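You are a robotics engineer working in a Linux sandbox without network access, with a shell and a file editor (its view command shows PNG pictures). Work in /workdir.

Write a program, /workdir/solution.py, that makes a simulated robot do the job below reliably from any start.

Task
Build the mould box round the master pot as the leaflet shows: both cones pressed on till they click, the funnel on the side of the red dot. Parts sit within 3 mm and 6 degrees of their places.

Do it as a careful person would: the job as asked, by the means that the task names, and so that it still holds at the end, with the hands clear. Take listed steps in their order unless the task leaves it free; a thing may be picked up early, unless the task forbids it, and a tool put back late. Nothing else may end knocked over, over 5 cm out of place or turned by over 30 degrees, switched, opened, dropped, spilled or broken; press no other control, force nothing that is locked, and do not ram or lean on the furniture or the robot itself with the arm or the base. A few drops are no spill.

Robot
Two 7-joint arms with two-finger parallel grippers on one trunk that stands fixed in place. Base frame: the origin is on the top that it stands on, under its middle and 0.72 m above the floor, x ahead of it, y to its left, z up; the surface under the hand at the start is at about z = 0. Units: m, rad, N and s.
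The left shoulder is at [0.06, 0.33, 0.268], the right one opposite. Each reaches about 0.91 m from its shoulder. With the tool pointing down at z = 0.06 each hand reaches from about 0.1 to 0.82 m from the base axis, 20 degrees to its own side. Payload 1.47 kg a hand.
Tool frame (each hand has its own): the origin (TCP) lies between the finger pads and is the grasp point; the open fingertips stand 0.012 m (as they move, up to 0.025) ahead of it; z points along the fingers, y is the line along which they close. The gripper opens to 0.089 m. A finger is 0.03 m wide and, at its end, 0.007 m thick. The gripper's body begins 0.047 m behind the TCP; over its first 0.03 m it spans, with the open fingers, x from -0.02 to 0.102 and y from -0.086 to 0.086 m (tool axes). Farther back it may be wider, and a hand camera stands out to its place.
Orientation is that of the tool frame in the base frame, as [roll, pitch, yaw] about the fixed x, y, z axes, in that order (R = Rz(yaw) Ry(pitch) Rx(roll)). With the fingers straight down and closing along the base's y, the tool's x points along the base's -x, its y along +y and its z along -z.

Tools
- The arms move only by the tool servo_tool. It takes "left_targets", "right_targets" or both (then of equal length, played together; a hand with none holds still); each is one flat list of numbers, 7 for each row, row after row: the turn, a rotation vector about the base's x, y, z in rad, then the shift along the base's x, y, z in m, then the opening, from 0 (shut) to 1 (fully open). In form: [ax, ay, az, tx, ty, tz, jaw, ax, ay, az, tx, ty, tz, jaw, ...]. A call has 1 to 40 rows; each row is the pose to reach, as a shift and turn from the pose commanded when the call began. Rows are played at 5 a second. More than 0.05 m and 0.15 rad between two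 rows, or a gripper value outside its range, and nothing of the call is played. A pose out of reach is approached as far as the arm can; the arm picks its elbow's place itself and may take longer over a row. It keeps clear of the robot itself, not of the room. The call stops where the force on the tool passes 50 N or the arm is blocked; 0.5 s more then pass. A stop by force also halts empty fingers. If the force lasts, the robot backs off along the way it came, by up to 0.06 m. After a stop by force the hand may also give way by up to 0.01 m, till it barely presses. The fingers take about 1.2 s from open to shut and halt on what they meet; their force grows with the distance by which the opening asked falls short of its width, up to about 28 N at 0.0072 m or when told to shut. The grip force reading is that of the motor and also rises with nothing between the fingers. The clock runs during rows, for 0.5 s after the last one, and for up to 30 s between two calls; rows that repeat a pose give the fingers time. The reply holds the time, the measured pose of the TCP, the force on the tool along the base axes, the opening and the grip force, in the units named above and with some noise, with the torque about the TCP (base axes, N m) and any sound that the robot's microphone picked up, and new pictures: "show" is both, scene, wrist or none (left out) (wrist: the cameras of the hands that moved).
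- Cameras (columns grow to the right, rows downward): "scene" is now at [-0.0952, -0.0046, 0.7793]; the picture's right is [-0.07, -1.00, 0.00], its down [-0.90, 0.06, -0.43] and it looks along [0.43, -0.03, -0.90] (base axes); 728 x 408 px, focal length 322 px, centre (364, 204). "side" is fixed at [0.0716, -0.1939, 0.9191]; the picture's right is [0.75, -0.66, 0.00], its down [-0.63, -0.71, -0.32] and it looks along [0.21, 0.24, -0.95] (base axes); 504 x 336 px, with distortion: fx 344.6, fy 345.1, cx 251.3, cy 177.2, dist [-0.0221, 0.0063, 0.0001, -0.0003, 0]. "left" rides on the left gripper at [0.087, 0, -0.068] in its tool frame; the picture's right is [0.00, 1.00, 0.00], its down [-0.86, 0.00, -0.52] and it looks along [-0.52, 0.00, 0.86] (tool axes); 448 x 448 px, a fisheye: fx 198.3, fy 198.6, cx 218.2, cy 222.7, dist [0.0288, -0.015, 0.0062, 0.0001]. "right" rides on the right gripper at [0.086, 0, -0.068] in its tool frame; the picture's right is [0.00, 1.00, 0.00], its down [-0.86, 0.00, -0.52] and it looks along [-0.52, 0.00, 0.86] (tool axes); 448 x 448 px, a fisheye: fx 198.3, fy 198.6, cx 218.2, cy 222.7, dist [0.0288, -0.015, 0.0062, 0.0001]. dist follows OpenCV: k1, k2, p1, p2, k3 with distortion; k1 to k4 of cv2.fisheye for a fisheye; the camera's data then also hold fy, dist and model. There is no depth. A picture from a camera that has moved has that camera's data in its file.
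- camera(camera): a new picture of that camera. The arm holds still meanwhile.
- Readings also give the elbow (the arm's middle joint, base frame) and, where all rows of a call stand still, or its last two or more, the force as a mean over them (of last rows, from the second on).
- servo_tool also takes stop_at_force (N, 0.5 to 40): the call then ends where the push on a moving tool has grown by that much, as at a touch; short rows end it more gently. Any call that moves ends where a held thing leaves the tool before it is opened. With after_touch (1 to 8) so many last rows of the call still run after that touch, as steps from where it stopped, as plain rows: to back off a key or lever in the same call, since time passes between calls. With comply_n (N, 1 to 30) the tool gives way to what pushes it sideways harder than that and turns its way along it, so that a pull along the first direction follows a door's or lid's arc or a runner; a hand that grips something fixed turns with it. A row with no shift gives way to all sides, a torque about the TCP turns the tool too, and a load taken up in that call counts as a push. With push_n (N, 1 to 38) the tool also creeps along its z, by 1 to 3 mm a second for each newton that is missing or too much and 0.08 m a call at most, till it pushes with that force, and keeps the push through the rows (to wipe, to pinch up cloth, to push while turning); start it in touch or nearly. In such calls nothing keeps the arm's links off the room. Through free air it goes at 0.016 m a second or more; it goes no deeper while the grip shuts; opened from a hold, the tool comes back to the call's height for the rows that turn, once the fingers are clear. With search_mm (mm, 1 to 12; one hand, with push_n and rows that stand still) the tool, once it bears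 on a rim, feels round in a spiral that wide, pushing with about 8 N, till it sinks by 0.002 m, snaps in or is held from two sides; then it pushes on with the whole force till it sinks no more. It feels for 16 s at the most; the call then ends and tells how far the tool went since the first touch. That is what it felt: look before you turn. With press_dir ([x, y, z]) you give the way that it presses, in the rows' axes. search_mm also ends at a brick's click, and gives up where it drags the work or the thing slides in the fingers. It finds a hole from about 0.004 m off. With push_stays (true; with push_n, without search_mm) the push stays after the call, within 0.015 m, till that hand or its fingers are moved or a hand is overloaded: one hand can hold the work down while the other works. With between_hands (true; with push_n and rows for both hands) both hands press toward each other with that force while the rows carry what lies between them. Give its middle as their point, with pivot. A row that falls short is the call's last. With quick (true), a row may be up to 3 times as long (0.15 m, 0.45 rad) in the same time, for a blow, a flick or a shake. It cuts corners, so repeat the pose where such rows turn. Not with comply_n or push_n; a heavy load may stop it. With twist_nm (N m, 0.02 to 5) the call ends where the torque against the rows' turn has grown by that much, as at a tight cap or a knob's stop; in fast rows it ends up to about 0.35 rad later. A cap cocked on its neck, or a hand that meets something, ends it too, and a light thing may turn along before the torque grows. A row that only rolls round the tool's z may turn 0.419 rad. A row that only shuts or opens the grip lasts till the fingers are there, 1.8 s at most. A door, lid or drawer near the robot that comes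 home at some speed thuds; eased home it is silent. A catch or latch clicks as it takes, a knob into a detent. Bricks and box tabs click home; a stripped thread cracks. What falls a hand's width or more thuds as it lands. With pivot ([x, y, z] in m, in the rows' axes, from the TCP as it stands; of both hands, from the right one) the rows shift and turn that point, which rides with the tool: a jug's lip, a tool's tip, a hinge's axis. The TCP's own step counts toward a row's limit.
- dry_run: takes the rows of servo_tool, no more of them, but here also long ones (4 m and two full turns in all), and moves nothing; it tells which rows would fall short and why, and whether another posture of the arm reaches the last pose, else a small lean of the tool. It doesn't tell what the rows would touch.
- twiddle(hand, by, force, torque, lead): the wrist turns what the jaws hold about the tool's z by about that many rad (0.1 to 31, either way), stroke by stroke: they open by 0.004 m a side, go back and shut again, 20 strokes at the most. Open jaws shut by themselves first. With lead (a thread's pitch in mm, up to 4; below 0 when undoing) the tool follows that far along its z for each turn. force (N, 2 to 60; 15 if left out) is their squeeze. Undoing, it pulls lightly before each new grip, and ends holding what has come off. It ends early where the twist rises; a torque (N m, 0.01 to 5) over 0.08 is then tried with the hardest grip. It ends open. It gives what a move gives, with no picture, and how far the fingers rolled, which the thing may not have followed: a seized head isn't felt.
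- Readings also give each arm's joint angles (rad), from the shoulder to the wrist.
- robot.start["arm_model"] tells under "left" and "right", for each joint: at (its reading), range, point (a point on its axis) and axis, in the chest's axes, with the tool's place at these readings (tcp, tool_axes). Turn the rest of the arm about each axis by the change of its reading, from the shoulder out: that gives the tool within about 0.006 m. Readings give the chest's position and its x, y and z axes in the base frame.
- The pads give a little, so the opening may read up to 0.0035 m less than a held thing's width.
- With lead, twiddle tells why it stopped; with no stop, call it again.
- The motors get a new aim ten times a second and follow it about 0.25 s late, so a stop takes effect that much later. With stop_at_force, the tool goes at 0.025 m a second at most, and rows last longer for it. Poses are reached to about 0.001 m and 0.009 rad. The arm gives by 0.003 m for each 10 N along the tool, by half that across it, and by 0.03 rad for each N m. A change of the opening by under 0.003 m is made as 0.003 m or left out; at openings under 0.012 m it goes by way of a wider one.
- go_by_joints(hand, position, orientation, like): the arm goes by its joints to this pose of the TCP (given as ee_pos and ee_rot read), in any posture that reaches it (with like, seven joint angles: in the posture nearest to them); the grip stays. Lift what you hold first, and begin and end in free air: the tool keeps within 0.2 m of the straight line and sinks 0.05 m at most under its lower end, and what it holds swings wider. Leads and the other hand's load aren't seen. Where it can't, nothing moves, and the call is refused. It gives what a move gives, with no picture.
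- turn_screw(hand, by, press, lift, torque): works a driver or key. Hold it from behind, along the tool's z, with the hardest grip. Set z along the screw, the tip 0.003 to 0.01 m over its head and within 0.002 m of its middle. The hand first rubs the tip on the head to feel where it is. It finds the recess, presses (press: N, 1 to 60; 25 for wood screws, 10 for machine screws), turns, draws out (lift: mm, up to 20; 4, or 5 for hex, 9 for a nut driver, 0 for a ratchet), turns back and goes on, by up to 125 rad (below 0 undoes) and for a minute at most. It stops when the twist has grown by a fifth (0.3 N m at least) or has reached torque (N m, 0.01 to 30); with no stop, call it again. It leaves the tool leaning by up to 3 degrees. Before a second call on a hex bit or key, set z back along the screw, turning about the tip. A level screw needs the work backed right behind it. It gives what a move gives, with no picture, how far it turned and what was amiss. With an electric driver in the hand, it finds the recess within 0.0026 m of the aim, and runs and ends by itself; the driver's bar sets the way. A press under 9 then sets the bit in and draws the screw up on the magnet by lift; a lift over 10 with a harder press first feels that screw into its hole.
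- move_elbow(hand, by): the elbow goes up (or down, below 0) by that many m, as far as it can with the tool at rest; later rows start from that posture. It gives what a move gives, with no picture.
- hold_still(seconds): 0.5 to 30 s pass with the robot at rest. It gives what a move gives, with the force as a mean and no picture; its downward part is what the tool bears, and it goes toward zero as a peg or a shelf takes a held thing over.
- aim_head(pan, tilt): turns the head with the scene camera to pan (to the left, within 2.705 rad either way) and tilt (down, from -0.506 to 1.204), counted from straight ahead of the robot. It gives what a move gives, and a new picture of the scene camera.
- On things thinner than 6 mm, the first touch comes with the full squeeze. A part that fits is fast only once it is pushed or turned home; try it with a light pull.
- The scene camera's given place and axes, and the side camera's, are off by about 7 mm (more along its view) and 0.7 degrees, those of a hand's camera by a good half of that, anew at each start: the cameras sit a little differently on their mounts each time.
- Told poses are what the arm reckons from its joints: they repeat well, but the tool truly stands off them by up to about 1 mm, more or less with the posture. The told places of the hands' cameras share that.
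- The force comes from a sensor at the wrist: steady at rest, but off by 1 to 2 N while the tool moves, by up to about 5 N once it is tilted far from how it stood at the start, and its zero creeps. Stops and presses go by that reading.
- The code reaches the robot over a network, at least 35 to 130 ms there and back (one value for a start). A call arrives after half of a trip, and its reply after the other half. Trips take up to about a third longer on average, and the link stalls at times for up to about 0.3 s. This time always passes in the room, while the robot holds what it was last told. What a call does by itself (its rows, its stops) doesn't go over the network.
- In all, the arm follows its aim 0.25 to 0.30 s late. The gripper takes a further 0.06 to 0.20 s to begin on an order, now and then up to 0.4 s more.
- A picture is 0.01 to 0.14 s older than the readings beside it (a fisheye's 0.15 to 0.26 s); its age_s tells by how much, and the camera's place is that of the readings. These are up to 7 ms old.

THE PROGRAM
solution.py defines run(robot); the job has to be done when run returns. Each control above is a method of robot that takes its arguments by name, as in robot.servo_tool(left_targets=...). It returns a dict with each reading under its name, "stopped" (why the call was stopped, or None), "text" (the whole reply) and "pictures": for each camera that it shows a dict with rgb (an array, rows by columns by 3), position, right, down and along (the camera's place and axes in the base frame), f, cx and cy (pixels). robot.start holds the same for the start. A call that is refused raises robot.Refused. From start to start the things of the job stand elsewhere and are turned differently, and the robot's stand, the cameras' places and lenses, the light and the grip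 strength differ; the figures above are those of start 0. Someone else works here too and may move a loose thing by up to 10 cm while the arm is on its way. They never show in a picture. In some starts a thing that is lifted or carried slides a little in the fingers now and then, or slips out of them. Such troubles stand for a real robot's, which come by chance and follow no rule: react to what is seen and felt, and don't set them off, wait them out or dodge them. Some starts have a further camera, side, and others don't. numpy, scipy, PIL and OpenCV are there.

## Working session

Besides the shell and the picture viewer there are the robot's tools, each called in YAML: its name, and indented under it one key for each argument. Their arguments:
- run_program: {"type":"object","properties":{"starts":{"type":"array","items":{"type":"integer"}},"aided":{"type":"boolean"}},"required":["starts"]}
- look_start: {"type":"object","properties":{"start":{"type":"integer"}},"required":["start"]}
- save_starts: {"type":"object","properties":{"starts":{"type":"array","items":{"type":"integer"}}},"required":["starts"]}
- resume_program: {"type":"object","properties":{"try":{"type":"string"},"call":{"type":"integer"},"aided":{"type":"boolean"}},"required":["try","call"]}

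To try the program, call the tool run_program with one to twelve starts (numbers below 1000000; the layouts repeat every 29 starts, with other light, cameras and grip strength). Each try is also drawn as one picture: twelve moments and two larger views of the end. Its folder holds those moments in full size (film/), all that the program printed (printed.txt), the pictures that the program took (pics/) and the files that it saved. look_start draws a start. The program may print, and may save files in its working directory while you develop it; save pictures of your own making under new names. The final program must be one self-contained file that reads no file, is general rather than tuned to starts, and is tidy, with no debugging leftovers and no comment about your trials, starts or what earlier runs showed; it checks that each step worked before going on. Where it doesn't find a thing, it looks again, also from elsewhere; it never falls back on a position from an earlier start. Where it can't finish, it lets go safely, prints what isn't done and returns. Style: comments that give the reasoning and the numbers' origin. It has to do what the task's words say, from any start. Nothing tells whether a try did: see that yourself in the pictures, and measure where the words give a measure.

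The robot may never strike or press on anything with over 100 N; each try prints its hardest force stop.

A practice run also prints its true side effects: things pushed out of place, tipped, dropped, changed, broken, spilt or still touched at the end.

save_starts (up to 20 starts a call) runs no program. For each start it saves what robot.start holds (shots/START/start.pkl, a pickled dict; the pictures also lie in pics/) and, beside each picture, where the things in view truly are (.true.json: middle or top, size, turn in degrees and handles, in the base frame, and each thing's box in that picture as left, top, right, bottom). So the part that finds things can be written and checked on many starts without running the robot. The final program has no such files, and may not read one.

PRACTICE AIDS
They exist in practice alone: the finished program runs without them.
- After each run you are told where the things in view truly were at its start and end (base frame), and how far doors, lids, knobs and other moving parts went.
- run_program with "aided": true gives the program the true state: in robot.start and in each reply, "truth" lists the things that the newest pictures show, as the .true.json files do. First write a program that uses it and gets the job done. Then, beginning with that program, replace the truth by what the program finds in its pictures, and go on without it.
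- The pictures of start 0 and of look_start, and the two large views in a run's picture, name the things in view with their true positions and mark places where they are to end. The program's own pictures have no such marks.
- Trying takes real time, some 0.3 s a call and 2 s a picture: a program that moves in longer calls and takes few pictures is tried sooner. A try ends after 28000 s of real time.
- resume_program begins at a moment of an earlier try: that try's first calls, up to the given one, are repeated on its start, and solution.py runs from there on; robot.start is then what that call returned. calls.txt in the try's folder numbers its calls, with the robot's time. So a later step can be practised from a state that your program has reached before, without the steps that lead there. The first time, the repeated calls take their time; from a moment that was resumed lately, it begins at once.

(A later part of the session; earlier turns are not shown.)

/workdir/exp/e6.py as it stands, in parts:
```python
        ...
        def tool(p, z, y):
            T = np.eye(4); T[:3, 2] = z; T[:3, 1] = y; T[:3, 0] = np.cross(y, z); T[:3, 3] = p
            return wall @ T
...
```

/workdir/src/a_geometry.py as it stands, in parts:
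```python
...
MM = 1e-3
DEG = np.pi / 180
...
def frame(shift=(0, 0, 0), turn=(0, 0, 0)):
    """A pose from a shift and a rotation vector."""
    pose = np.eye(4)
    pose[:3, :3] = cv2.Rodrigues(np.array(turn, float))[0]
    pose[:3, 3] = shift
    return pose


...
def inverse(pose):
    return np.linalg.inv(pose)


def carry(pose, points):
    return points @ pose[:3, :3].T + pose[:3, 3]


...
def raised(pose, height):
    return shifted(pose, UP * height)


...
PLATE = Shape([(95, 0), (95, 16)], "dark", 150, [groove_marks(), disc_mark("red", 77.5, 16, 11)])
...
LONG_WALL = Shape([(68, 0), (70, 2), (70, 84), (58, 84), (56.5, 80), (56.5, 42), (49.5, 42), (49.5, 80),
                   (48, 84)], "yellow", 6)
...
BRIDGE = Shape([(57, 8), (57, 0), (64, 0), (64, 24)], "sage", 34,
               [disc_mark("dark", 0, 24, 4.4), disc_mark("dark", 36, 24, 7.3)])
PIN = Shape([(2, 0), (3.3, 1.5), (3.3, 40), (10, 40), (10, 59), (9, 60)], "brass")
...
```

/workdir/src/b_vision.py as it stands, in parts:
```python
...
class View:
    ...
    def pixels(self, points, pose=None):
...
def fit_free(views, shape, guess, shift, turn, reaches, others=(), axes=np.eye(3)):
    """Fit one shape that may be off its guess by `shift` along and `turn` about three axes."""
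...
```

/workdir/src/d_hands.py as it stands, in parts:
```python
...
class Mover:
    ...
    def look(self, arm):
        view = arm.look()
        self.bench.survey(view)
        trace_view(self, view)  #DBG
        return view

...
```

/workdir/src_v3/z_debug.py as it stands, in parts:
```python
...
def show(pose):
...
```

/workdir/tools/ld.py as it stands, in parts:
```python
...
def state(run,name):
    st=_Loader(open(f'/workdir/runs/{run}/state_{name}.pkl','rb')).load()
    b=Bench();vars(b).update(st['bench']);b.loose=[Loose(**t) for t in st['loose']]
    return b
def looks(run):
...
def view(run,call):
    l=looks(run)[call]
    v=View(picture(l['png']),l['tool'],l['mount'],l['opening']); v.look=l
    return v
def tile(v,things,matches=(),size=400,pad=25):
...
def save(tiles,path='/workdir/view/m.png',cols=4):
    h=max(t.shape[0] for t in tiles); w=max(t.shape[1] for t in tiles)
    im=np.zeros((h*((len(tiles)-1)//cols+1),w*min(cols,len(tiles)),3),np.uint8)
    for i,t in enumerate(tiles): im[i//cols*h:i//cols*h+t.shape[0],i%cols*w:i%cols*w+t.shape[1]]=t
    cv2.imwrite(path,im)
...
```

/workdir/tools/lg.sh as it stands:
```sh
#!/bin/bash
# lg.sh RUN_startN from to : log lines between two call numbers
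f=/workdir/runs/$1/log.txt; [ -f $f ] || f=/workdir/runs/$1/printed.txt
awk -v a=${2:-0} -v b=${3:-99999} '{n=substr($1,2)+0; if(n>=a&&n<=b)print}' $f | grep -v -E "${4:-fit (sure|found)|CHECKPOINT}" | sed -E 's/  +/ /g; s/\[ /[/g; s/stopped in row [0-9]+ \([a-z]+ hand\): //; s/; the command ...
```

View /workdir/view/m.png

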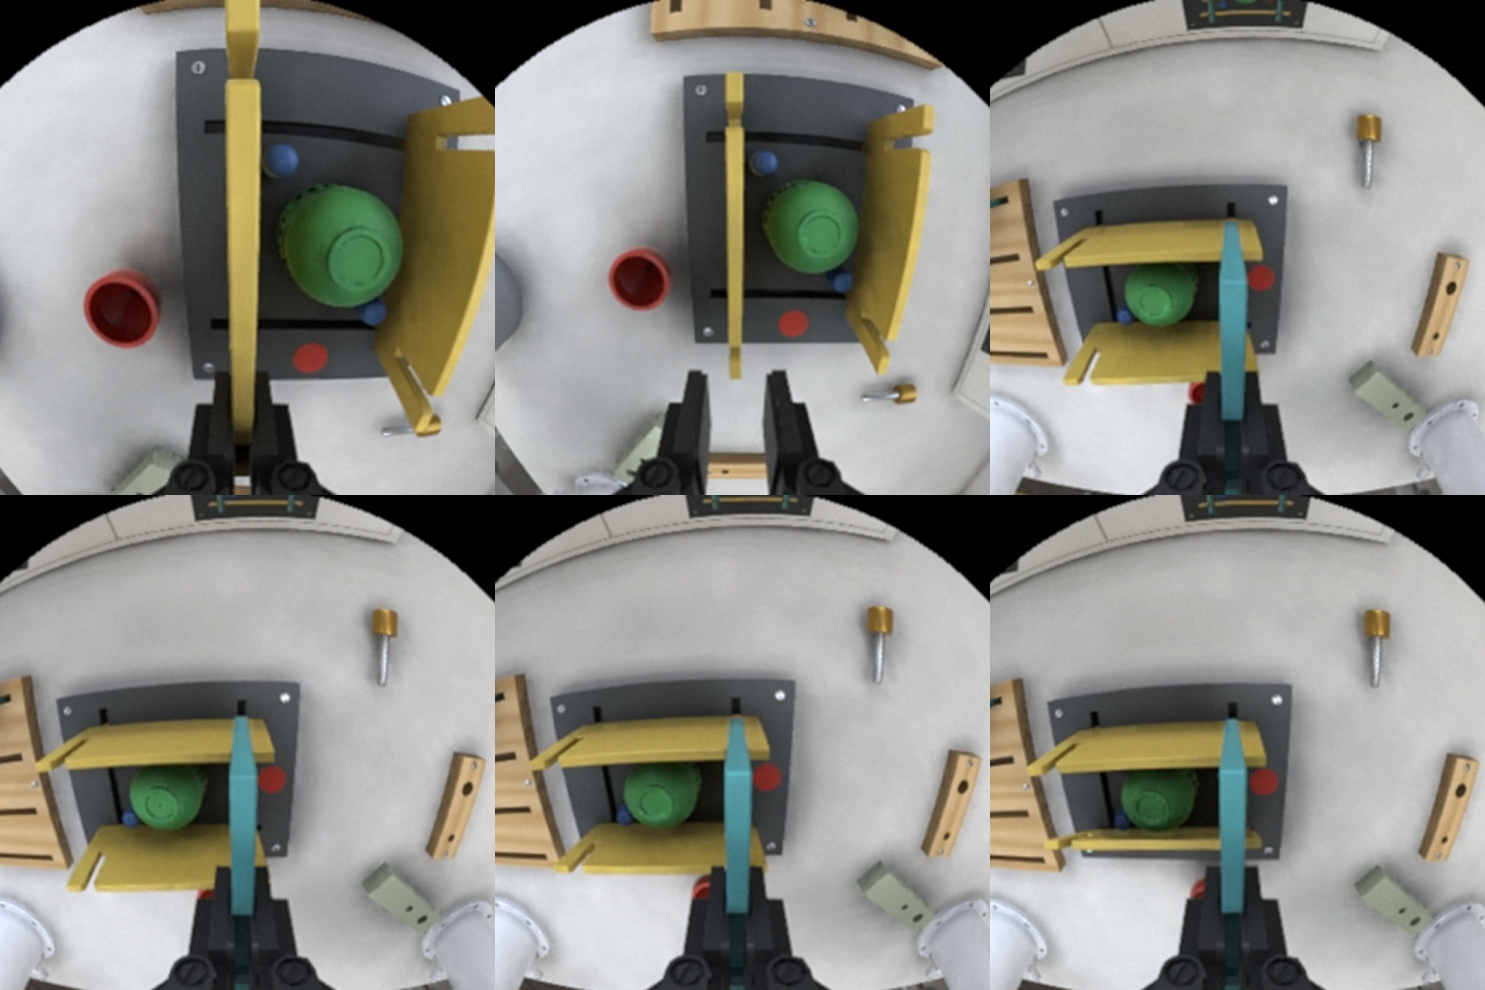

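```bash
cd /workdir && cat > /tmp/a.py <<'EOF'
from tools.ld import *
run='034_start60'
b=state(run,'built5')
T=[]
seat=b.plate@b.built[4][1]
print(show(seat))
for c in (255,272,275,283,291):
    v=view(run,c)
    others=[(s,b.plate@p) for k,(s,p) in b.built.items() if k!=4]+[(PLATE,b.plate)]
    if v.look['load']: others.append((v.look['load'][0],v.tool@v.look['load'][1]))
    fits=[fit_free([v],LONG_WALL,raised(seat,z*MM)@frame(turn=(lean*DEG,0,0)),0.004,0.08,[8,6,4,3,2],others,seat[:3,:3]) for lean in (-20,-10,-5,0,5,10,20) for z in (0,5,10)]
    f=max(fits,key=lambda f:f.merit)
    rel=inverse(seat)@f.pose
    print(c,f.merit.round(2),f.count,'foot',(rel[:3,3]*1000).round(1),'turn deg',(Rotation.from_matrix(rel[:3,:3]).as_rotvec()/DEG).round(1))
    T.append(tile(v,[(LONG_WALL,f.pose)],f.matches,500))
save(T,cols=3)
EOF
python3 /tmp/a.py
```

```text
[242.9  50.4   4. ] yaw-90.1 lean0.0
255 0.79 95 foot [-4.4 -2.2  4. ] turn deg [-1.7  4.1  0.5]
272 0.77 83 foot [-4.4  1.7  7.7] turn deg [0.4 5.2 0.1]
275 0.81 77 foot [-4.4  1.3  7.2] turn deg [ 0.2  5.5 -0.2]
283 0.82 68 foot [-1.8 -1.6  8.5] turn deg [-11.    2.7   0. ]
291 0.8 76 foot [-2.1 -1.2 10.5] turn deg [-24.8   1.4   0.7]
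```

View /workdir/view/m.png

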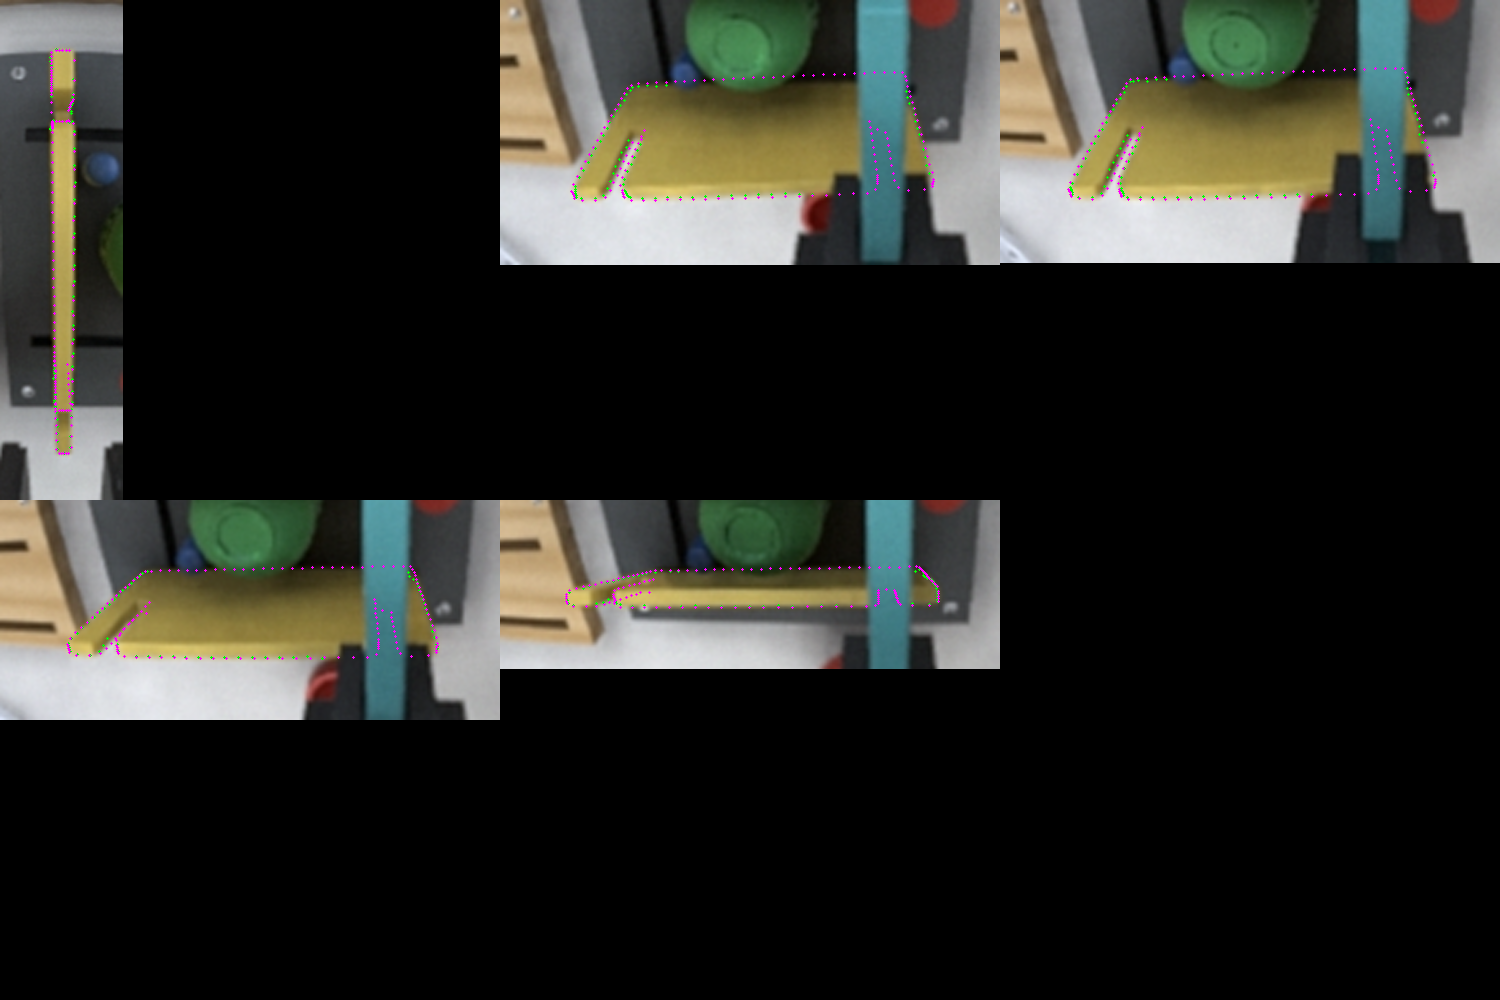

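```bash
cd /workdir && W=200 tools/lg.sh 034_start80 395 700 CHECKPOINT | head -120
```

```text
[399 530s] gripped 19.6 of 20; off [0.6 0.2 -0.4] F [-0.5 -0.1 1.4]
[400 531s] route vias 0 rows 23 top 0.197
[404 537s] fit held: x [-0.6 -1.2 0.1 0.2 -0.5 5.7 0. ] swell -1.0 merit 0.54 n 29
[404 537s] fit plate: x [-0.3 2.7 0.7 3.4 -1.1 6.1] swell -0.3 merit 0.61 n 108
[407 540s] fit held: x [-0.6 -0.6 0.1 -0.4 -0.6 -10.7 0. ] swell -0.9 merit 0.53 n 29
[407 540s] fit plate: x [-0.4 2.7 1. 2.6 -1. 4.1] swell -0.4 merit 0.63 n 116
[411 543s] DEPTH PIN 3 N [0.6 0. 32.7]
[412 544s] DEPTH PIN 10 N [0.1 -0.2 32.4]
[415 546s] fit held: x [-0.4 -1.1 0.1 -0.2 -0.9 -5.6 0. ] swell -0.9 merit 0.51 n 29
[415 546s] fit plate: x [-0.4 2.8 1.2 3.8 -2.8 5. ] swell -0.2 merit 0.59 n 112
[419 549s] DEPTH PIN 3 N [1. -0.2 32.7]
[420 550s] DEPTH PIN 10 N [1.3 -0.6 32.5]
[423 552s] fit held: x [-0.2 -1.2 0.1 -0.2 -1.6 -6.3 0. ] swell -0.8 merit 0.48 n 29
[423 552s] fit plate: x [-0.1 2.6 0.6 1.9 -2. 2.4] swell -0.3 merit 0.63 n 120
[427 556s] DEPTH PIN 3 N [-1.2 1.7 33.3]
[428 557s] DEPTH PIN 10 N [-0.6 1. 32.9]
[431 558s] fit held: x [-0.1 -2.5 0.1 0.2 -0.2 4.8 0. ] swell -0.5 merit 0.37 n 27
[431 558s] fit plate: x [-0.2 2.5 0.7 3.8 -1.1 4.2] swell -0.5 merit 0.54 n 117
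[435 562s] DEPTH PIN 3 N [-0.2 -1.9 32.7]
[436 563s] DEPTH PIN 10 N [-0.4 -2.2 32.2]
[439 565s] fit held: x [0.8 -0.4 0.1 -0.3 -1.3 -7. 0. ] swell -0.5 merit 0.51 n 29
[439 565s] fit plate: x [-0.2 2.7 0.8 1.6 -0.8 -0.7] swell -0.4 merit 0.58 n 114
[443 568s] DEPTH PIN 3 N [0.9 0.2 33.2]
[444 570s] DEPTH PIN 10 N [0.6 -0.1 32.7]
[447 571s] fit held: x [0.9 -2.7 0. 0.1 -1.4 2.4 0. ] swell -0.5 merit 0.36 n 27
[447 571s] fit plate: x [0.2 2.6 0.4 2.8 -0.8 2.3] swell -0.3 merit 0.62 n 120
[451 574s] DEPTH PIN 3 N [-1.1 -0.1 33. ]
[452 576s] DEPTH PIN 10 N [-1. -0.6 32.2]
[455 577s] fit held: x [1.7 -2.1 0.1 -0. -2. -0.6 0. ] swell -0.6 merit 0.28 n 27
[455 577s] fit plate: x [-0.2 3. 0.1 2.6 -0.4 4.4] swell -0.2 merit 0.57 n 119
[459 581s] DEPTH PIN 3 N [0.7 -1.9 33.1]
[460 582s] DEPTH PIN 10 N [0.3 -2.3 32.2]
[463 584s] fit held: x [2.9 3. -0. 0. -1.9 0.1 -0. ] swell -0.0 merit 0.41 n 27
[463 584s] fit plate: x [-0.6 2.8 0.7 3.1 -1.5 -1.5] swell -0.4 merit 0.57 n 129
[467 587s] DEPTH PIN 3 N [3. 0.3 31.6]
[468 590s] DEPTH PIN 10 N [2. -1.1 1. ]
[473 594s] fit seated: x [3.6 -1. -0.5 1.7 7.4 -0. ] swell 0.1 merit 0.20 n 42
[473 594s] TROUBLE it is not seen in its place
[476 596s] map PIN[338 0] l0 y-121 g0 | PIN[314 -53] l90 y61 g0 ; all: FHPP
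[480 604s] map ; all: FHPP
[480 604s] unwind left [-0.6 -0.918 1.573 2.335 1.066 1.138 0.316]
[482 609s] park left [-0.682 -0.714 0.466 2.285 0.298 1.518 -0.328]
[496 631s] TROUBLE it could not be made out
[499 634s] map FUNNEL[159 62] l0 y9 g1 e[1 3 0] ; all: FHP
[503 637s] map ; all: FHP
[515 653s] tumbled: [0.38 0.39 0.33 0.31 0.39 0.4 0.44 0.45] [365 14 146] x[-0.79 0.59 0.18] z[-0.5 -0.44 -0.75]
[515 653s] fit tumbled: x [1. 2.7 0.3 -153.1 127. 1.5] swell -0.6 merit 0.45 n 125
[515 653s] map PIN[350 1] l138 y42 g2 e[0 -8 22] ; all: FHP
[515 653s] 8 picks
[515 653s] no plan: refused 0
[515 653s] 830 picks
[516 653s] plan left cost 1.5 pick [361 11 147] h-138 t25 open 23 place None refused 0
[519 663s] fit found: x [0.7 1.3 -0. -0. -0. 11.6] swell -0.8 merit 0.47 n 43
[526 671s] gripped 0.0 of 7; off [0.4 0.9 -0.3] F [-0.2 0.3 0.6]
[527 673s] TROUBLE the fingers did not close on it
[530 674s] map PIN[351 2] l138 y42 g0 | HOLDER[310 -268] l0 y179 g1 ; all: FHP
[534 678s] map ; all: FHP
[546 694s] tumbled: [0.48 0.48 0.42 0.39 0.39 0.37 0.33 0.33] [365 5 151] x[-0.02 0.96 -0.29] z[-0.49 -0.26 -0.84]
[546 694s] fit tumbled: x [-0.4 2.3 3.7 -128.1 -40.2 78.2] swell -0.5 merit 0.48 n 127
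[546 694s] map PIN[350 -3] l147 y28 g2 e[0 -12 24] ; all: FHP
[546 694s] 32 picks
[546 694s] no plan: refused 0
[546 694s] 1370 picks
[547 694s] plan left cost 1.4 pick [361 3 151] h-152 t-0 open 23 place None refused 0
[550 708s] fit found: x [-0.1 0.6 -0. -0. -0. 6. ] swell -0.3 merit 0.32 n 42
[550 708s] TROUBLE it is not as it was
[553 709s] map PIN[350 -2] l147 y28 g0 | PIN[355 -14] l90 y84 g0 ; all: FHPP
[557 714s] map ; all: FHPP
[561 716s] map ; all: FHPP
[574 734s] TROUBLE it could not be made out
[577 737s] map FUNNEL[160 62] l0 y6 g1 e[2 3 0] ; all: FHP
[581 740s] map ; all: FHP
[585 743s] map ; all: FHP
[597 759s] tumbled: [0.37 0.37 0.34 0.28 0.45 0.45 0.44 0.45] [366 12 146] x[-0.78 0.58 0.22] z[-0.51 -0.41 -0.76]
[597 759s] fit tumbled: x [0.3 1.6 1.6 -107.3 73.6 -26.2] swell -0.6 merit 0.45 n 126
[597 759s] map PIN[351 0] l139 y38 g2 e[1 -9 21] ; all: FHP
[597 759s] 8 picks
[597 759s] no plan: refused 0
[597 759s] 776 picks
[598 759s] plan left cost 1.5 pick [361 9 148] h-142 t0 open 23 place None refused 0
[601 768s] fit found: x [0.2 1. -0. -0. -0. 7.4] swell -0.4 merit 0.41 n 42
[601 768s] TROUBLE it is not as it was
[604 770s] map PIN[351 1] l139 y39 g0 | PIN[353 -10] l90 y82 g0 ; all: FHPP
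[608 774s] map ; all: FHPP
[612 776s] map ; all: FHPP
[625 794s] tumbled: [0.42 0.42 0.42 0.42 0.36 0.37 0.34 0.35] [366 7 149] x[-0.49 0.87 -0.01] z[-0.51 -0.3 -0.81]
[625 794s] fit tumbled: x [-0.9 1. -1.6 -90.1 74.3 46.8] swell -0.5 merit 0.42 n 126
[625 794s] map PIN[350 -2] l144 y31 g2 e[0 -11 23] ; all: FHPP
[625 794s] 32 picks
[625 794s] no plan: refused 0
[625 794s] 1366 picks
[626 794s] plan left cost 1.5 pick [362 5 150] h-149 t0 open 23 place None refused 0
[629 807s] fit found: x [0.8 0.1 -0. -0. -0. 4.2] swell -0.2 merit 0.29 n 31
[629 807s] TROUBLE it is not as it was
[632 809s] map PIN[351 -2] l144 y31 g0 | PIN[354 -14] l90 y83 g0 ; all: FHPP
[636 813s] map ; all: FHPP
[640 815s] map ; all: FHPP
[653 833s] tumbled: [0.39 0.4 0.47 0.45 0.45 0.44 0.34 0.3 ] [360 -1 154] x[0.05 0.99 -0.15] z[-0.37 -0.12 -0.92]
[653 833s] fit tumbled: x [-3.1 4.6 -2.2 -190.5 -81. 90.3] swell -0.3 merit 0.47 n 126
[653 833s] map PIN[348 -5] l157 y18 g2 e[-2 -14 24] ; all: FHPP
[653 833s] 24 picks
[653 833s] no plan: refused 0
[653 833s] 1778 picks
[654 833s] plan left cost 1.0 pick [353 -3 153] h-162 t0 open 23 place None refused 0
[657 850s] fit found: x [-2.2 0. 0. -0. -0. 2. ] swell 0.5 merit 0.27 n 29
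[657 850s] TROUBLE it is not as it was
[660 852s] map PIN[346 -5] l157 y18 g0 | PIN[361 -18] l90 y87 g0 ; all: FHPP
[664 856s] map ; all: FHPP
[668 859s] map ; all: FHPP
[681 877s] tumbled: [0.33 0.3 0.37 0.36 0.47 0.45 0.48 0.46] [328.4 -18. 60.6] yaw-116.5 lean19.4
[681 877s] fit tumbled: x [1.3 0. 3.5 0.4 -16.2 -17.5] swell -0.5 merit 0.48 n 130
[681 877s] map PIN[336 -11] l19 y41 g2 e[-14 -20 -13] ; all: FHPP
[681 877s] 24 picks
[683 877s] plan left cost 3.4 pick [341 -7 123] h-139 t0 open 36 place [335 -4 129] h-121 t-19 refused 0
[686 884s] fit found: x [0.5 -0.4 -0. -0. -0. 4.8] swell -0.2 merit 0.37 n 39
[686 884s] TROUBLE it is not as it was
[689 886s] map PIN[336 -12] l19 y41 g0 | FUNNEL[160 61] l0 y5 g1 e[2 2 0] | PIN[362 1] l90 y88 g0 ; all: FHPP
[693 890s] map ; all: FHPP
[697 893s] map ; all: FHPP
```

```bash
cd /workdir && W=200 tools/lg.sh 034_start80 340 400 CHECKPOINT | head -50; cat > /tmp/a.py <<'EOF'
from tools.ld import *
run='034_start80'
L=looks(run); print(sorted(L))
T=[]
for c in [c for c in sorted(L) if 360<c<480][:12]:
    v=view(run,c)
    im=cv2.resize(bgr(v)[40:380,54:394],None,fx=1.15,fy=1.15,interpolation=cv2.INTER_CUBIC)
    cv2.putText(im,str(c),(5,20),0,0.7,(0,255,255),2)
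    T.append(im)
save(T,cols=4)
EOF
python3 /tmp/a.py
```

```text
[340 452s] DEPTH SHORT_WALL 3 N [-0.1 0.3 9.3]
[341 454s] DEPTH SHORT_WALL 10 N [0.2 0.4 -0.1]
[346 458s] fit seated: x [-0.8 0.4 -0.1 0. -3.2 1. ] swell 0.1 merit 0.85 n 86
[346 458s] ===== the bridge
[348 463s] park right [0.253 -0.627 -0.182 2.293 -0.105 1.463 0.117]
[354 477s] fit sure: x [-0. -0. 0. 0. -0. 0.] swell -0.5 merit 0.74 n 133
[354 477s] map PIN[473 -155] l90 y174 g1 e[0 -2 0] | BRIDGE[82 -157] l0 y132 g2 e[1 -1 0] | HOLDER[311 -274] l0 y179 g1 ; all: BFHP
[354 477s] 134 picks
[356 477s] plan left cost 2.6 pick [82 -157 31] h132 t-0 open 50 place [338 0 103] h-91 t-0 refused 0
[359 482s] fit found: x [0.1 0. -0. -0. -0. -4.5] swell -0.1 merit 0.77 n 134
[366 491s] gripped 34.0 of 34; off [-0.1 0.5 -0.3] F [-0.4 0. 0.7]
[367 492s] route vias 0 rows 25 top 0.135
[371 499s] fit held: x [-0.6 -0.8 -0.3 1.6 -45.1 13.9 -0. ] swell 0.8 merit 0.61 n 127
[371 499s] fit plate: x [0.2 1.3 -0.3 0.7 4.1 -6.2] swell -0.2 merit 0.55 n 262
[374 501s] fit held: x [0.3 -0.6 -0.3 -1.2 -10.7 10.8 -0. ] swell 0.0 merit 0.69 n 127
[374 501s] fit plate: x [0.3 0.9 -0.5 -0.7 1.9 -5.7] swell -0.3 merit 0.59 n 250
[378 505s] DEPTH BRIDGE 3 N [0.1 0.1 0.9]
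[383 510s] fit seated: x [1.4 0. 0. 4.6 -5.5 -7.6] swell 0.2 merit 0.79 n 134
[383 510s] ===== the weight pin
[387 514s] fit sure: x [-0. -0.1 -0. 0. 0. -7.4] swell -0.7 merit 0.77 n 43
[387 514s] map PIN[473 -154] l90 y176 g2 e[0 -1 0] ; all: FHP
[387 514s] 32 picks
[389 514s] plan left cost 4.0 pick [443 -151 29] h176 t-13 open 36 place [347 16 125] h-121 t77 refused 0
[392 522s] fit found: x [-0.1 0.4 -0. -0. -0. -10.6] swell -0.7 merit 0.85 n 44
[399 530s] gripped 19.6 of 20; off [0.6 0.2 -0.4] F [-0.5 -0.1 1.4]
[400 531s] route vias 0 rows 23 top 0.197
[10, 14, 18, 26, 30, 34, 38, 47, 64, 69, 81, 84, 96, 104, 110, 126, 131, 143, 146, 154, 166, 170, 175, 187, 190, 199, 205, 217, 220, 229, 238, 250, 253, 263, 268, 280, 283, 291, 299, 307, 316, 321, 333, 336, 346, 354, 359, 371, 374, 383, 387, 392, 404, 407, 415, 423, 431, 439, 447, 455, 463, 473, 476, 480, 488, 492, 496, 499, 503, 507, 511, 515, 519, 530, 534, 538, 542, 546, 550, 553, 557, 561, 566, 570, 574, 577, 581, 585, 589, 593, 597, 601, 604, 608, 612, 617, 621, 625, 629, 632, 636, 640, 645, 649, 653, 657, 660, 664, 668, 673, 677, 681, 686, 689, 693, 697, 701, 705, 709, 713, 716, 720, 724, 728, 732, 736, 740, 743, 747, 751, 756, 760, 764, 770, 782, 785, 794, 797]
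```

View /workdir/view/m.png

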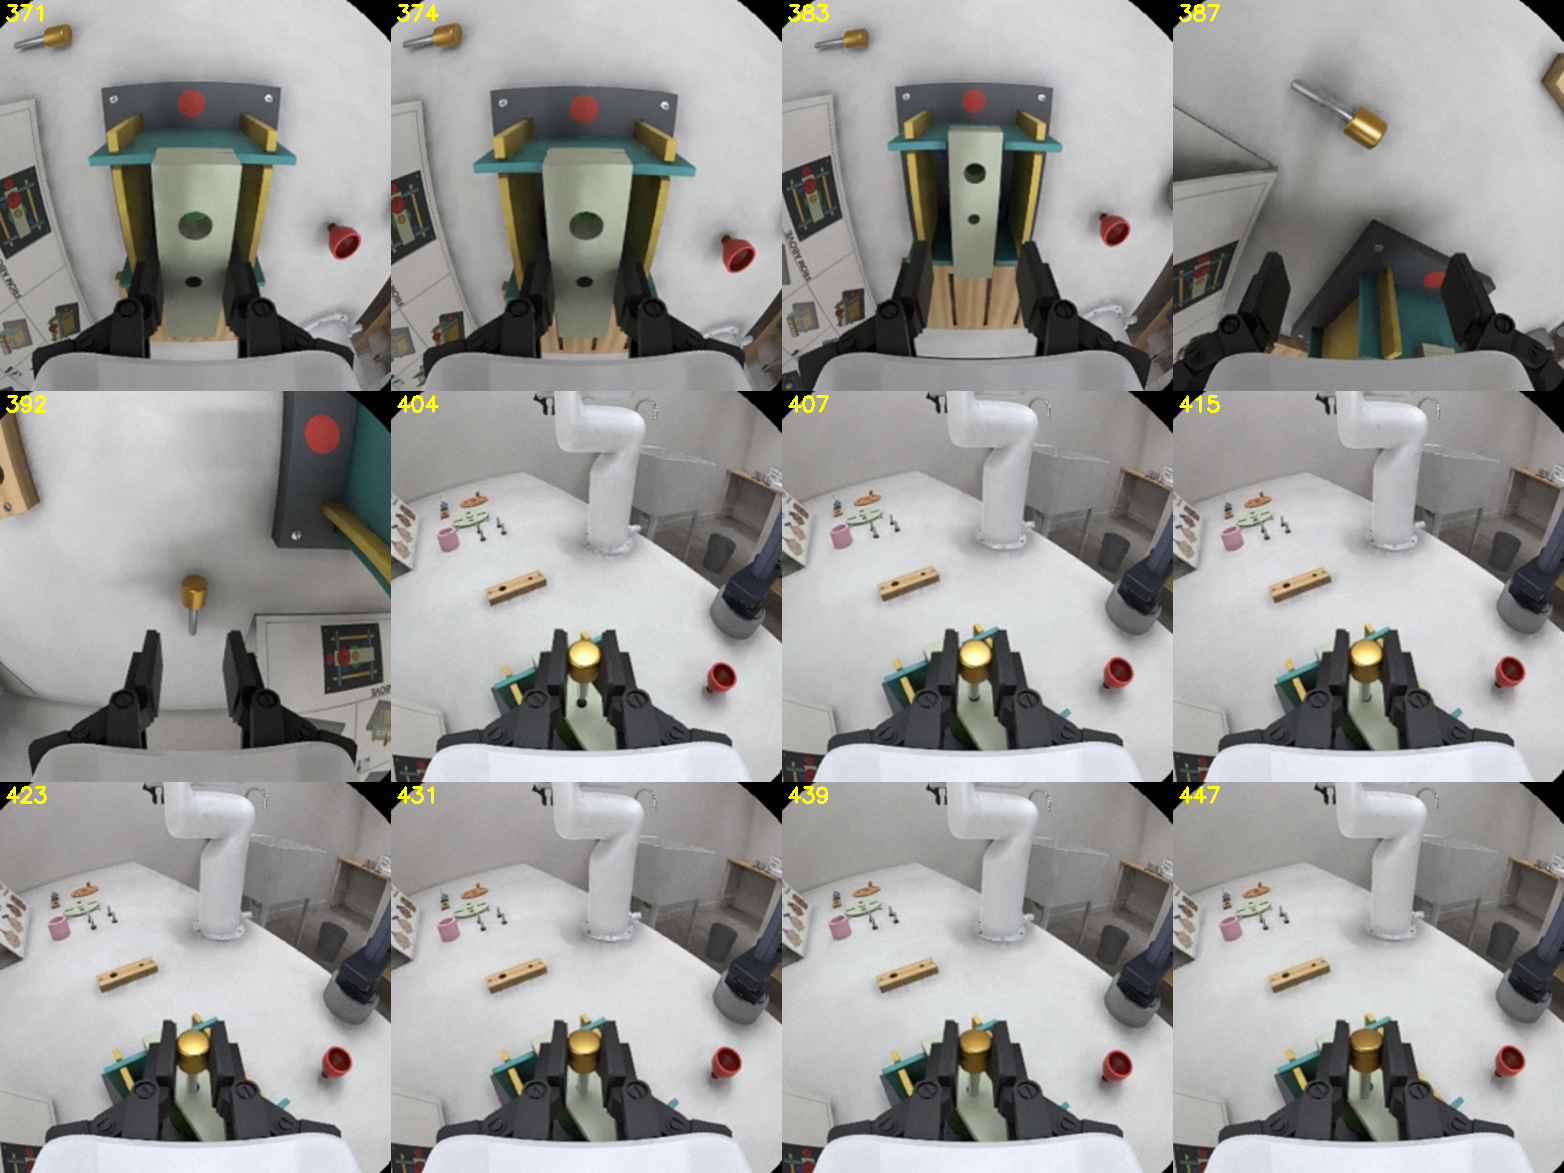

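```bash
cd /workdir && cat > /tmp/a.py <<'EOF'
from tools.ld import *
run='034_start80'
b=state(run,'built8')
T=[]
for c in (404,407,415,423,431,439,447,463):
    v=view(run,c)
    im=bgr(v)
    x0,y0,w=170,235,115
    sc=3.4
    im=cv2.resize(im[y0:y0+w,x0:x0+w],None,fx=sc,fy=sc,interpolation=cv2.INTER_CUBIC)
    pin=v.tool@v.look['load'][1]
    br=b.plate@b.built[7][1]
    if c in (404,407):
      for P,col in ((carry(pin,PIN.ridges[:,0]),(255,0,255)),(carry(br,BRIDGE.marks[0][1]),(0,255,0))):
        for q in v.pixels(P): cv2.circle(im,tuple(int(a) for a in np.round((q-(x0,y0)+.5)*sc-.5)),0,col,-1)
    print(c,show(v.tool),(pin[:3,3]*1000).round(1),(br[:3,3]*1000).round(1),(v.eye*1000).round())
    cv2.putText(im,str(c),(5,20),0,0.7,(0,255,255),2)
    T.append(im)
save(T,cols=4)
EOF
python3 /tmp/a.py
```

```text
404 [347  16 172] h-121 t77 [337.4  -0.2 111.6] [337.6   0.1  72. ] [376.  57. 279.]
407 [348  17 161] h-121 t77 [338.9   0.7 101.4] [337.6   0.1  72. ] [375.  59. 268.]
415 [348  17 163] h-121 t77 [339.7   0.4 102.7] [337.6   0.1  72. ] [375.  60. 270.]
423 [350  17 162] h-121 t77 [340.8   0.9 102.2] [337.6   0.1  72. ] [377.  59. 269.]
431 [347  18 161] h-121 t77 [338.2   1.6 101.3] [337.6   0.1  72. ] [375.  61. 268.]
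439 [347  16 161] h-121 t77 [337.   -0.4 101. ] [337.6   0.1  72. ] [375.  58. 268.]
447 [350  17 161] h-121 t77 [341.1   0.3 101.1] [337.6   0.1  72. ] [378.  59. 268.]
463 [349  16 159] h-121 t76 [340.3   0.2  99.2] [337.6   0.1  72. ] [376.  57. 267.]
```

View /workdir/view/m.png

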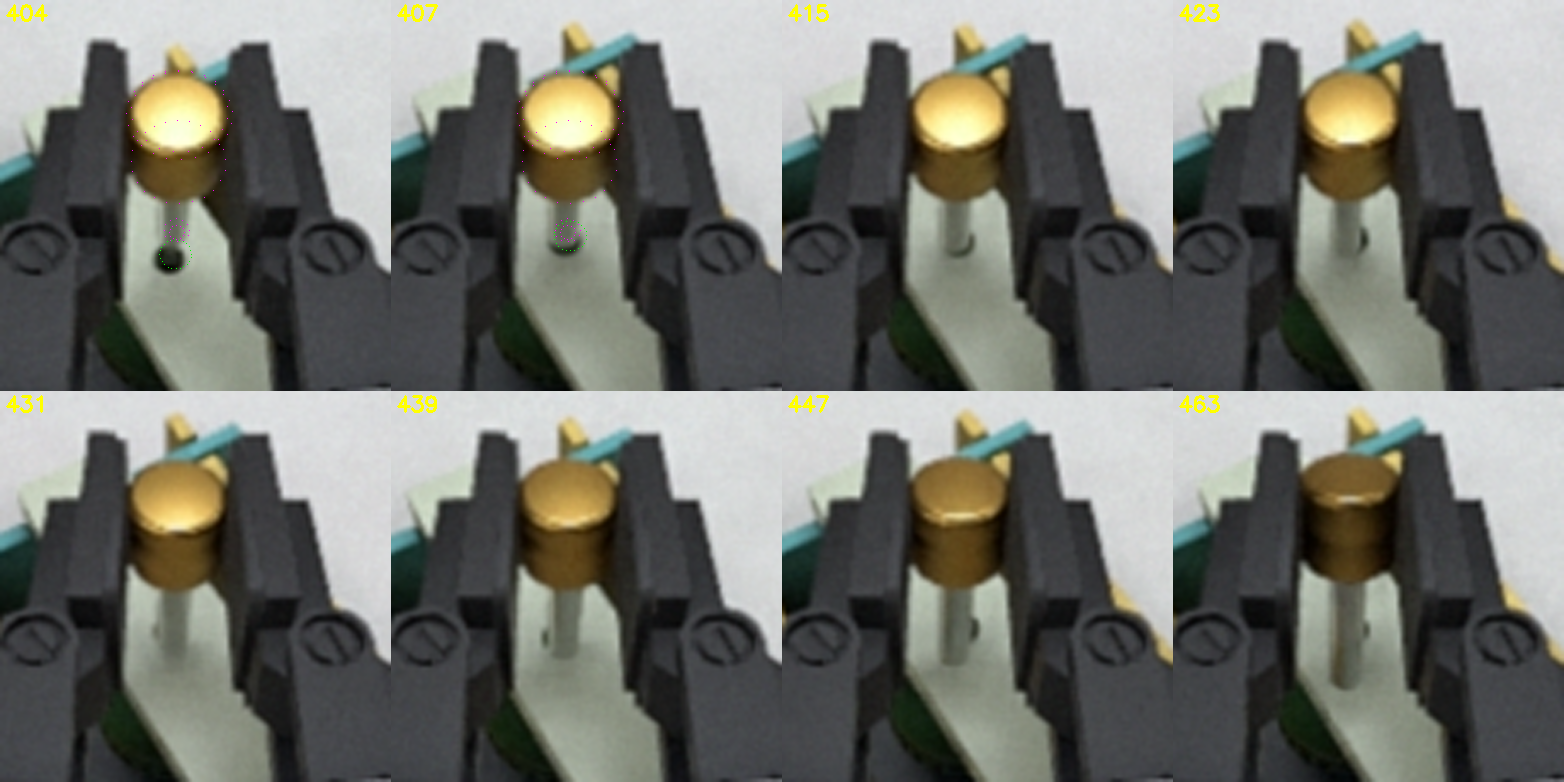

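```bash
cd /workdir && cat > tools/ins.py <<'EOF'
import sys,re,glob
name=sys.argv[1]
for run in sys.argv[2:]:
  for d in sorted(glob.glob(f'runs/{run}_start*')):
    step='';cur=None
    def flush():
        if cur and name in cur['step'] and cur['held']:
            print(d[5:].replace('_start','/'),cur['plan'],'held',cur['held'][min(1,len(cur['held'])-1)],'plate',' / '.join(cur['plate'][:2]),'| z',' '.join(cur['depth'][:7]),f"({len(cur['depth'])})" if len(cur['depth'])>7 else '')
    for l in open(d+'/log.txt'):
        if '=====' in l: flush();cur=None;step=l.split('===== ')[1].strip()
        m=re.search(r'plan (\w)\w+ cost \S+ pick .*? t(-?\d+) open \d+ place (?:None|.*?\] (\S+ \S+))',l)
        if m: flush();cur=dict(step=step,plan=f'{m[1]} t{m[2]}>{m[3]}',held=[],depth=[],plate=[])
        m=re.search(r'fit (held|plate): x \[(.*?)\].*merit (\S+)',l)
        if m and cur: cur[m[1]].append(','.join(f'{float(v):.1f}' for v in m[2].split()[:3])+' '+m[3][1:])
        m=re.search(r'DEPTH \S+ (\d+) N \[(.*?)\]',l)
        if m and cur: cur['depth'].append(f'{float(m[2].split()[2]):.0f}')
    flush()
EOF
python3 tools/ins.py pin 029 030 034; echo; python3 tools/ins.py funnel 029 030 034 | sed 's/held.*|//' | paste - - -;  echo; python3 tools/ins.py pot 029 030 034 | sed 's/.*|//' | tr '\n' ';'; echo;  python3 tools/ins.py cone 029 030 034 | sed 's/.*|//' | tr '\n' ';'; echo; python3 tools/ins.py bridge 029 030 034 | sed 's/.*|//' | tr '\n' ';'; echo; python3 tools/ins.py short 029 030 034 | sed 's/.*|//' | tr '\n' ';'
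```

```text
029/11 l t0>h45 t90 held -0.5,1.5,0.1 .40 plate 1.6,1.2,-0.8 .74 / 1.7,1.3,-0.4 .70 | z 2 
029/18 r t-0>h-15 t90 held -0.1,-1.2,0.0 .44 plate -0.2,-0.1,-0.3 .79 / -0.7,-0.1,0.5 .69 | z -0 
029/23 l t-13>h-120 t77 held -0.1,0.2,0.2 .40 plate -0.3,0.4,-0.4 .67 / -0.4,0.5,0.1 .71 | z -0 
029/25 l t-13>h-135 t77 held -0.3,-0.1,0.1 .31 plate 0.2,0.6,-0.1 .74 / -0.1,0.7,0.4 .68 | z -0 
029/26 r t-13>h120 t77 held -0.0,-0.2,0.1 .54 plate 0.5,0.5,0.5 .76 / 0.0,0.6,-0.0 .73 | z 0 
029/5 r t-13>h135 t77 held -0.8,-0.0,0.1 .51 plate -0.4,0.6,-1.3 .71 / -0.9,0.8,0.3 .62 | z -1 
030/65 l t-13>h-135 t77 held -0.5,0.1,0.1 .38 plate 0.1,1.4,0.9 .66 / 0.1,1.5,1.0 .67 | z -0 
030/67 r t-13>h135 t77 held -0.3,0.0,0.1 .44 plate 0.1,0.3,-0.5 .68 / 0.4,0.2,0.5 .66 | z -0 
030/68 l t-7>h-135 t83 held 0.2,0.4,0.2 .40 plate 0.1,0.2,-0.0 .69 / 0.5,0.4,0.3 .64 | z -0 
030/70 l t-13>h-135 t77 held 0.2,0.7,0.1 .43 plate -0.5,0.3,-0.4 .71 / -0.6,0.2,0.3 .71 | z -0 
030/71 l t-13>h-120 t77 held -0.4,0.1,0.1 .56 plate -0.1,0.4,0.4 .64 / 0.1,0.2,0.3 .66 | z 0 
030/73 l t-13>h-120 t77 held -0.9,-0.2,0.2 .36 plate 0.4,1.4,0.3 .60 / 0.1,1.6,-0.4 .68 | z 30 -1 
030/74 l t-13>h-120 t77 held -0.1,0.5,0.2 .43 plate -0.3,0.4,-0.1 .70 / -0.6,0.4,0.7 .74 | z -1 
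030/82 r t-13>h120 t77 held -0.3,-1.4,0.1 .43 plate 0.1,-0.6,-0.3 .70 / 0.3,-0.5,-0.1 .70 | z 0 
034/58 l t-13>h-135 t77 held -0.4,0.1,0.1 .44 plate 0.1,-0.5,-0.6 .68 / 0.1,0.1,-0.3 .71 | z 0 
034/59 l t-13>h-120 t77 held -0.4,-1.1,0.1 .45 plate -0.5,1.2,-1.2 .60 / -0.4,0.6,-0.5 .67 | z -0 
034/61 r t-13>h120 t77 held -0.2,-0.0,0.1 .59 plate 0.3,0.4,0.4 .72 / 0.3,0.4,0.0 .70 | z -0 
034/64 l t-13>h60 t77 held -0.0,0.2,0.1 .44 plate -0.8,-0.3,0.2 .69 / -0.8,-0.3,0.2 .68 | z 0 
034/66 r t-13>h135 t77 held -0.4,0.0,0.1 .43 plate 0.2,-1.0,-0.2 .61 / 1.2,-0.5,0.1 .67 | z -0 
034/75 l t-7>h45 t83 held -0.3,0.5,0.1 .54 plate -0.0,0.1,-0.4 .68 / 1.1,-0.2,0.2 .61 | z -1 
034/77 l t-7>h-120 t84 held -0.5,-0.5,0.1 .56 plate 0.3,0.4,0.6 .76 / 0.2,0.4,0.7 .68 | z -2 
034/78 l t-13>h-135 t77 held -0.4,0.5,0.1 .48 plate -0.5,-0.1,-0.9 .60 / -1.0,0.0,-0.2 .69 | z -0 
034/80 l t-13>h-121 t77 held -0.6,-0.6,0.1 .53 plate -0.3,2.7,0.7 .61 / -0.4,2.7,1.0 .63 | z 33 32 33 32 33 33 33 (16)
034/80 l t-0>h14 t38 held 0.2,4.1,-0.0 .49 plate -1.0,-1.0,1.1 .54 / -1.2,-1.0,1.4 .58 | z -2 
034/85 l t-13>h90 t77 held -0.0,0.4,0.1 .43 plate 0.6,-0.1,-0.3 .58 / 1.3,-0.1,-0.0 .59 | z 0 
034/86 l t-13>h60 t77 held 0.4,0.0,0.1 .52 plate -0.8,0.9,0.0 .58 / -0.3,0.4,0.5 .60 | z 1 

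029/11 l t-0>h60 t0  z -1 	029/18 r t-15>h75 t-15  z -1 	029/23 l t-0>h-120 t0  z -1 
029/25 l t0>h-120 t-0  z 11 11 -5 	029/26 r t-0>h-60 t-0  z -0 	029/5 l t55>h-105 t55  z -0 
030/65 l t-20>h-105 t45  z -1 	030/67 r t-0>h90 t0  z -0 	030/68 l t0>h-120 t0  z -2 
030/70 l t20>h-105 t20  z -1 	030/71 r t0>h-60 t-0  z -0 	030/73 l t0>h-120 t0  z -2 
030/74 l t0>h-120 t0  z -2 	030/82 r t-10>h90 t55  z 0 	034/58 l t20>h-105 t20  z -2 
034/59 r t-15>h75 t-15  z -1 	034/61 r t-15>h-60 t-15  z -1 	034/64 l t-0>h60 t0  z -1 
034/66 r t-0>h105 t0  z -1 	034/75 l t0>h60 t0  z -2 	034/77 r t-0>h90 t-0  z 7 7 8 8 7 7 8 (24)
034/77 r t0>h-60 t0  z 1 	034/78 l t0>h-120 t0  z 10 10 -2 	034/85 l t0>h-60 t0  z 0 
034/86 l t0>h60 t-0  z -1 		

 z 1 ; z 0 ; z 0 ; z 0 ; z 0 ; z -0 ; z 0 ; z -0 ; z -0 ; z -0 ; z -0 ; z -0 ; z 0 ; z -0 ; z -0 ; z 0 ; z -0 ; z 0 ; z -0 ; z 0 ; z -1 ; z -0 ; z 0 ; z 0 ; z 0 ; z -0 ;
 z 0 ; z 0 ; z 0 ; z 3 ; z 0 ; z 3 ; z 0 ; z 4 ; z 3 ; z -0 ; z 4 ; z 3 ; z 0 ; z 3 ; z 4 ; z -0 ; z -0 ; z 2 ; z 3 ; z 1 ; z 3 ; z 2 ; z 1 ; z -0 ; z 3 ; z 1 ; z 3 ; z 4 -0 ; z 4 -0 ; z 3 ; z 0 ; z -0 ; z 1 ; z -0 ; z -0 ; z 3 ; z 0 ; z -0 ; z 4 0 ; z 4 ; z 5 1 ; z -0 ; z 4 ; z 2 ; z 2 ; z 4 ; z -0 ; z 4 4 3 ; z 0 ; z -0 ; z -0 ; z 4 ;
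 z 1 ; z 0 ; z 1 ; z 1 ; z 1 ; z 0 ; z 0 ; z 1 ; z 0 ; z 1 ; z 0 ; z 1 ; z 1 ; z 1 ; z 0 ; z 0 ; z -0 ; z 0 ; z 0 ; z 0 ; z 1 ; z 1 ; z 1 ; z 0 ; z 0 ;
 z 10 9 10 1 ; z 1 ; z 2 ; z 1 ; z 1 ; z 10 9 26 12 2 ; z 1 ; z 12 1 ; z 13 1 ; z 10 1 ; z 2 ; z 2 ; z 11 1 ; z 0 ; z 11 2 ; z 11 1 ; z 1 ; z 1 ; z 1 ; z 11 2 ; z 2 ; z 9 0 ; z 11 1 ; z 1 ; z 13 2 ; z 2 ; z 1 ; z 2 ; z 1 ; z 10 1 ; z 1 ; z 0 ; z 45 43 87 50 50 50 50 (42); z 50 50 50 50 50 50 50 (43); z 50 49 49 49 48 48 48 (9); z 49 48 49 49 48 48 48 (9); z 49 48 48 48 48 47 47 (9); z 49 48 48 48 48 48 47 (9); z 49 49 49 49 48 48 48 (9); z 49 48 48 48 47 47 45 (9); z 49 48 48 48 47 47 47 (9); z 49 49 49 48 47 47 47 (9); z 49 48 48 48 47 47 46 (9); z 1 ; z 0 ; z 0 ; z 0 ; z 2 ; z 9 0 ; z 1 ; z 1 ; z -0 ; z -0 ; z 0 ; z 10 0 ; z 38 10 11 10 80 42 0 ; z 9 -0 ; z -0 ; z 1 ; z 11 1 ; z 0 ;
```

```bash
cd /workdir && cat > /tmp/a.py <<'EOF'
from tools.ld import *
run='034_start80'
T=[]
for c in (473,480,488,492,496,507,511,515):
    v=view(run,c)
    p=v.pixels(np.array([0.345,0.005,0.11])).astype(int)
    im=cv2.copyMakeBorder(bgr(v),100,100,100,100,cv2.BORDER_CONSTANT)[p[1]+20:p[1]+180,p[0]+20:p[0]+180]
    im=cv2.resize(im,None,fx=2.4,fy=2.4,interpolation=cv2.INTER_CUBIC)
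    cv2.putText(im,str(c),(5,20),0,0.7,(0,255,255),2)
    T.append(im)
save(T,cols=4)
EOF
python3 /tmp/a.py; grep -n "===== the funnel" runs/034_start77/log.txt; awk '/===== the funnel/{f=1} f' runs/034_start77/log.txt | cut -c1-140 | sed -E 's/  +/ /g' | head -24
```

```text
228:[548 789s] ===== the funnel
[548 789s] ===== the funnel
[550 798s] park left [-0.12 -0.609 0.087 2.29 0.045 1.463 -0.051]
[556 810s] fit sure: x [ -0. 0. -0. 0. -0. -57.9] swell -0.0 merit 0.97 n 48
[556 810s] map FUNNEL[137 167] l0 y-6 g2 e[0 0 0] ; all: FH
[556 810s] 320 picks
[558 810s] plan right cost 1.3 pick [137 167 51] h84 t-0 open 56 place [287 64 135] h90 t-0 refused 0
[561 816s] fit found: x [-0.2 -0.4 -0. -0. -0. -0. ] swell -0.2 merit 0.91 n 60
[568 824s] gripped 38.8 of 40; off [0.2 0.1 0. ] F [0.1 0. 0.2]
[569 826s] route vias 0 rows 11 top 0.188
[573 830s] fit held: x [-0.2 -0.3 0.1 -2.5 6.7 -0. 0. ] swell -0.2 merit 0.65 n 74
[573 830s] fit plate: x [-0.3 0.5 0. 0.3 -1.8 2.3] swell -0.4 merit 0.55 n 387
[576 832s] fit held: x [-4.8 -0.2 -0.3 -1.5 2.7 -0. -0. ] swell 1.5 merit 0.67 n 69
[576 832s] fit plate: x [-0.1 0.4 0.1 0.5 -1.9 2.7] swell -0.4 merit 0.57 n 370
[580 836s] DEPTH FUNNEL 3 N [-0.1 -0.3 7.2]
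[581 838s] DEPTH FUNNEL 10 N [ 0.9 -0. 7.2]
[584 839s] fit held: x [-4.8 -0.3 -0.3 -0.8 5.7 -0. -0. ] swell 1.5 merit 0.74 n 68
[584 839s] fit plate: x [-0.2 0.4 -0.2 -2.2 -1.6 3.8] swell -0.3 merit 0.63 n 348
[588 844s] DEPTH FUNNEL 3 N [1.7 0.5 7.5]
[589 845s] DEPTH FUNNEL 10 N [ 2.1 -0. 7.5]
[592 847s] fit held: x [-4.8 -0.2 -0.3 1. 4.9 -0. -0. ] swell 1.5 merit 0.76 n 68
[592 847s] fit plate: x [-0.3 0.4 -0.1 -1.7 -1.4 1.7] swell -0.3 merit 0.61 n 342
[596 851s] DEPTH FUNNEL 3 N [0.1 1.6 7.4]
[597 853s] DEPTH FUNNEL 10 N [0.3 2.1 7.4]
[600 854s] fit held: x [-4.8 -0.2 -0.3 -1. 3.5 -0. -0. ] swell 1.5 merit 0.74 n 68
```

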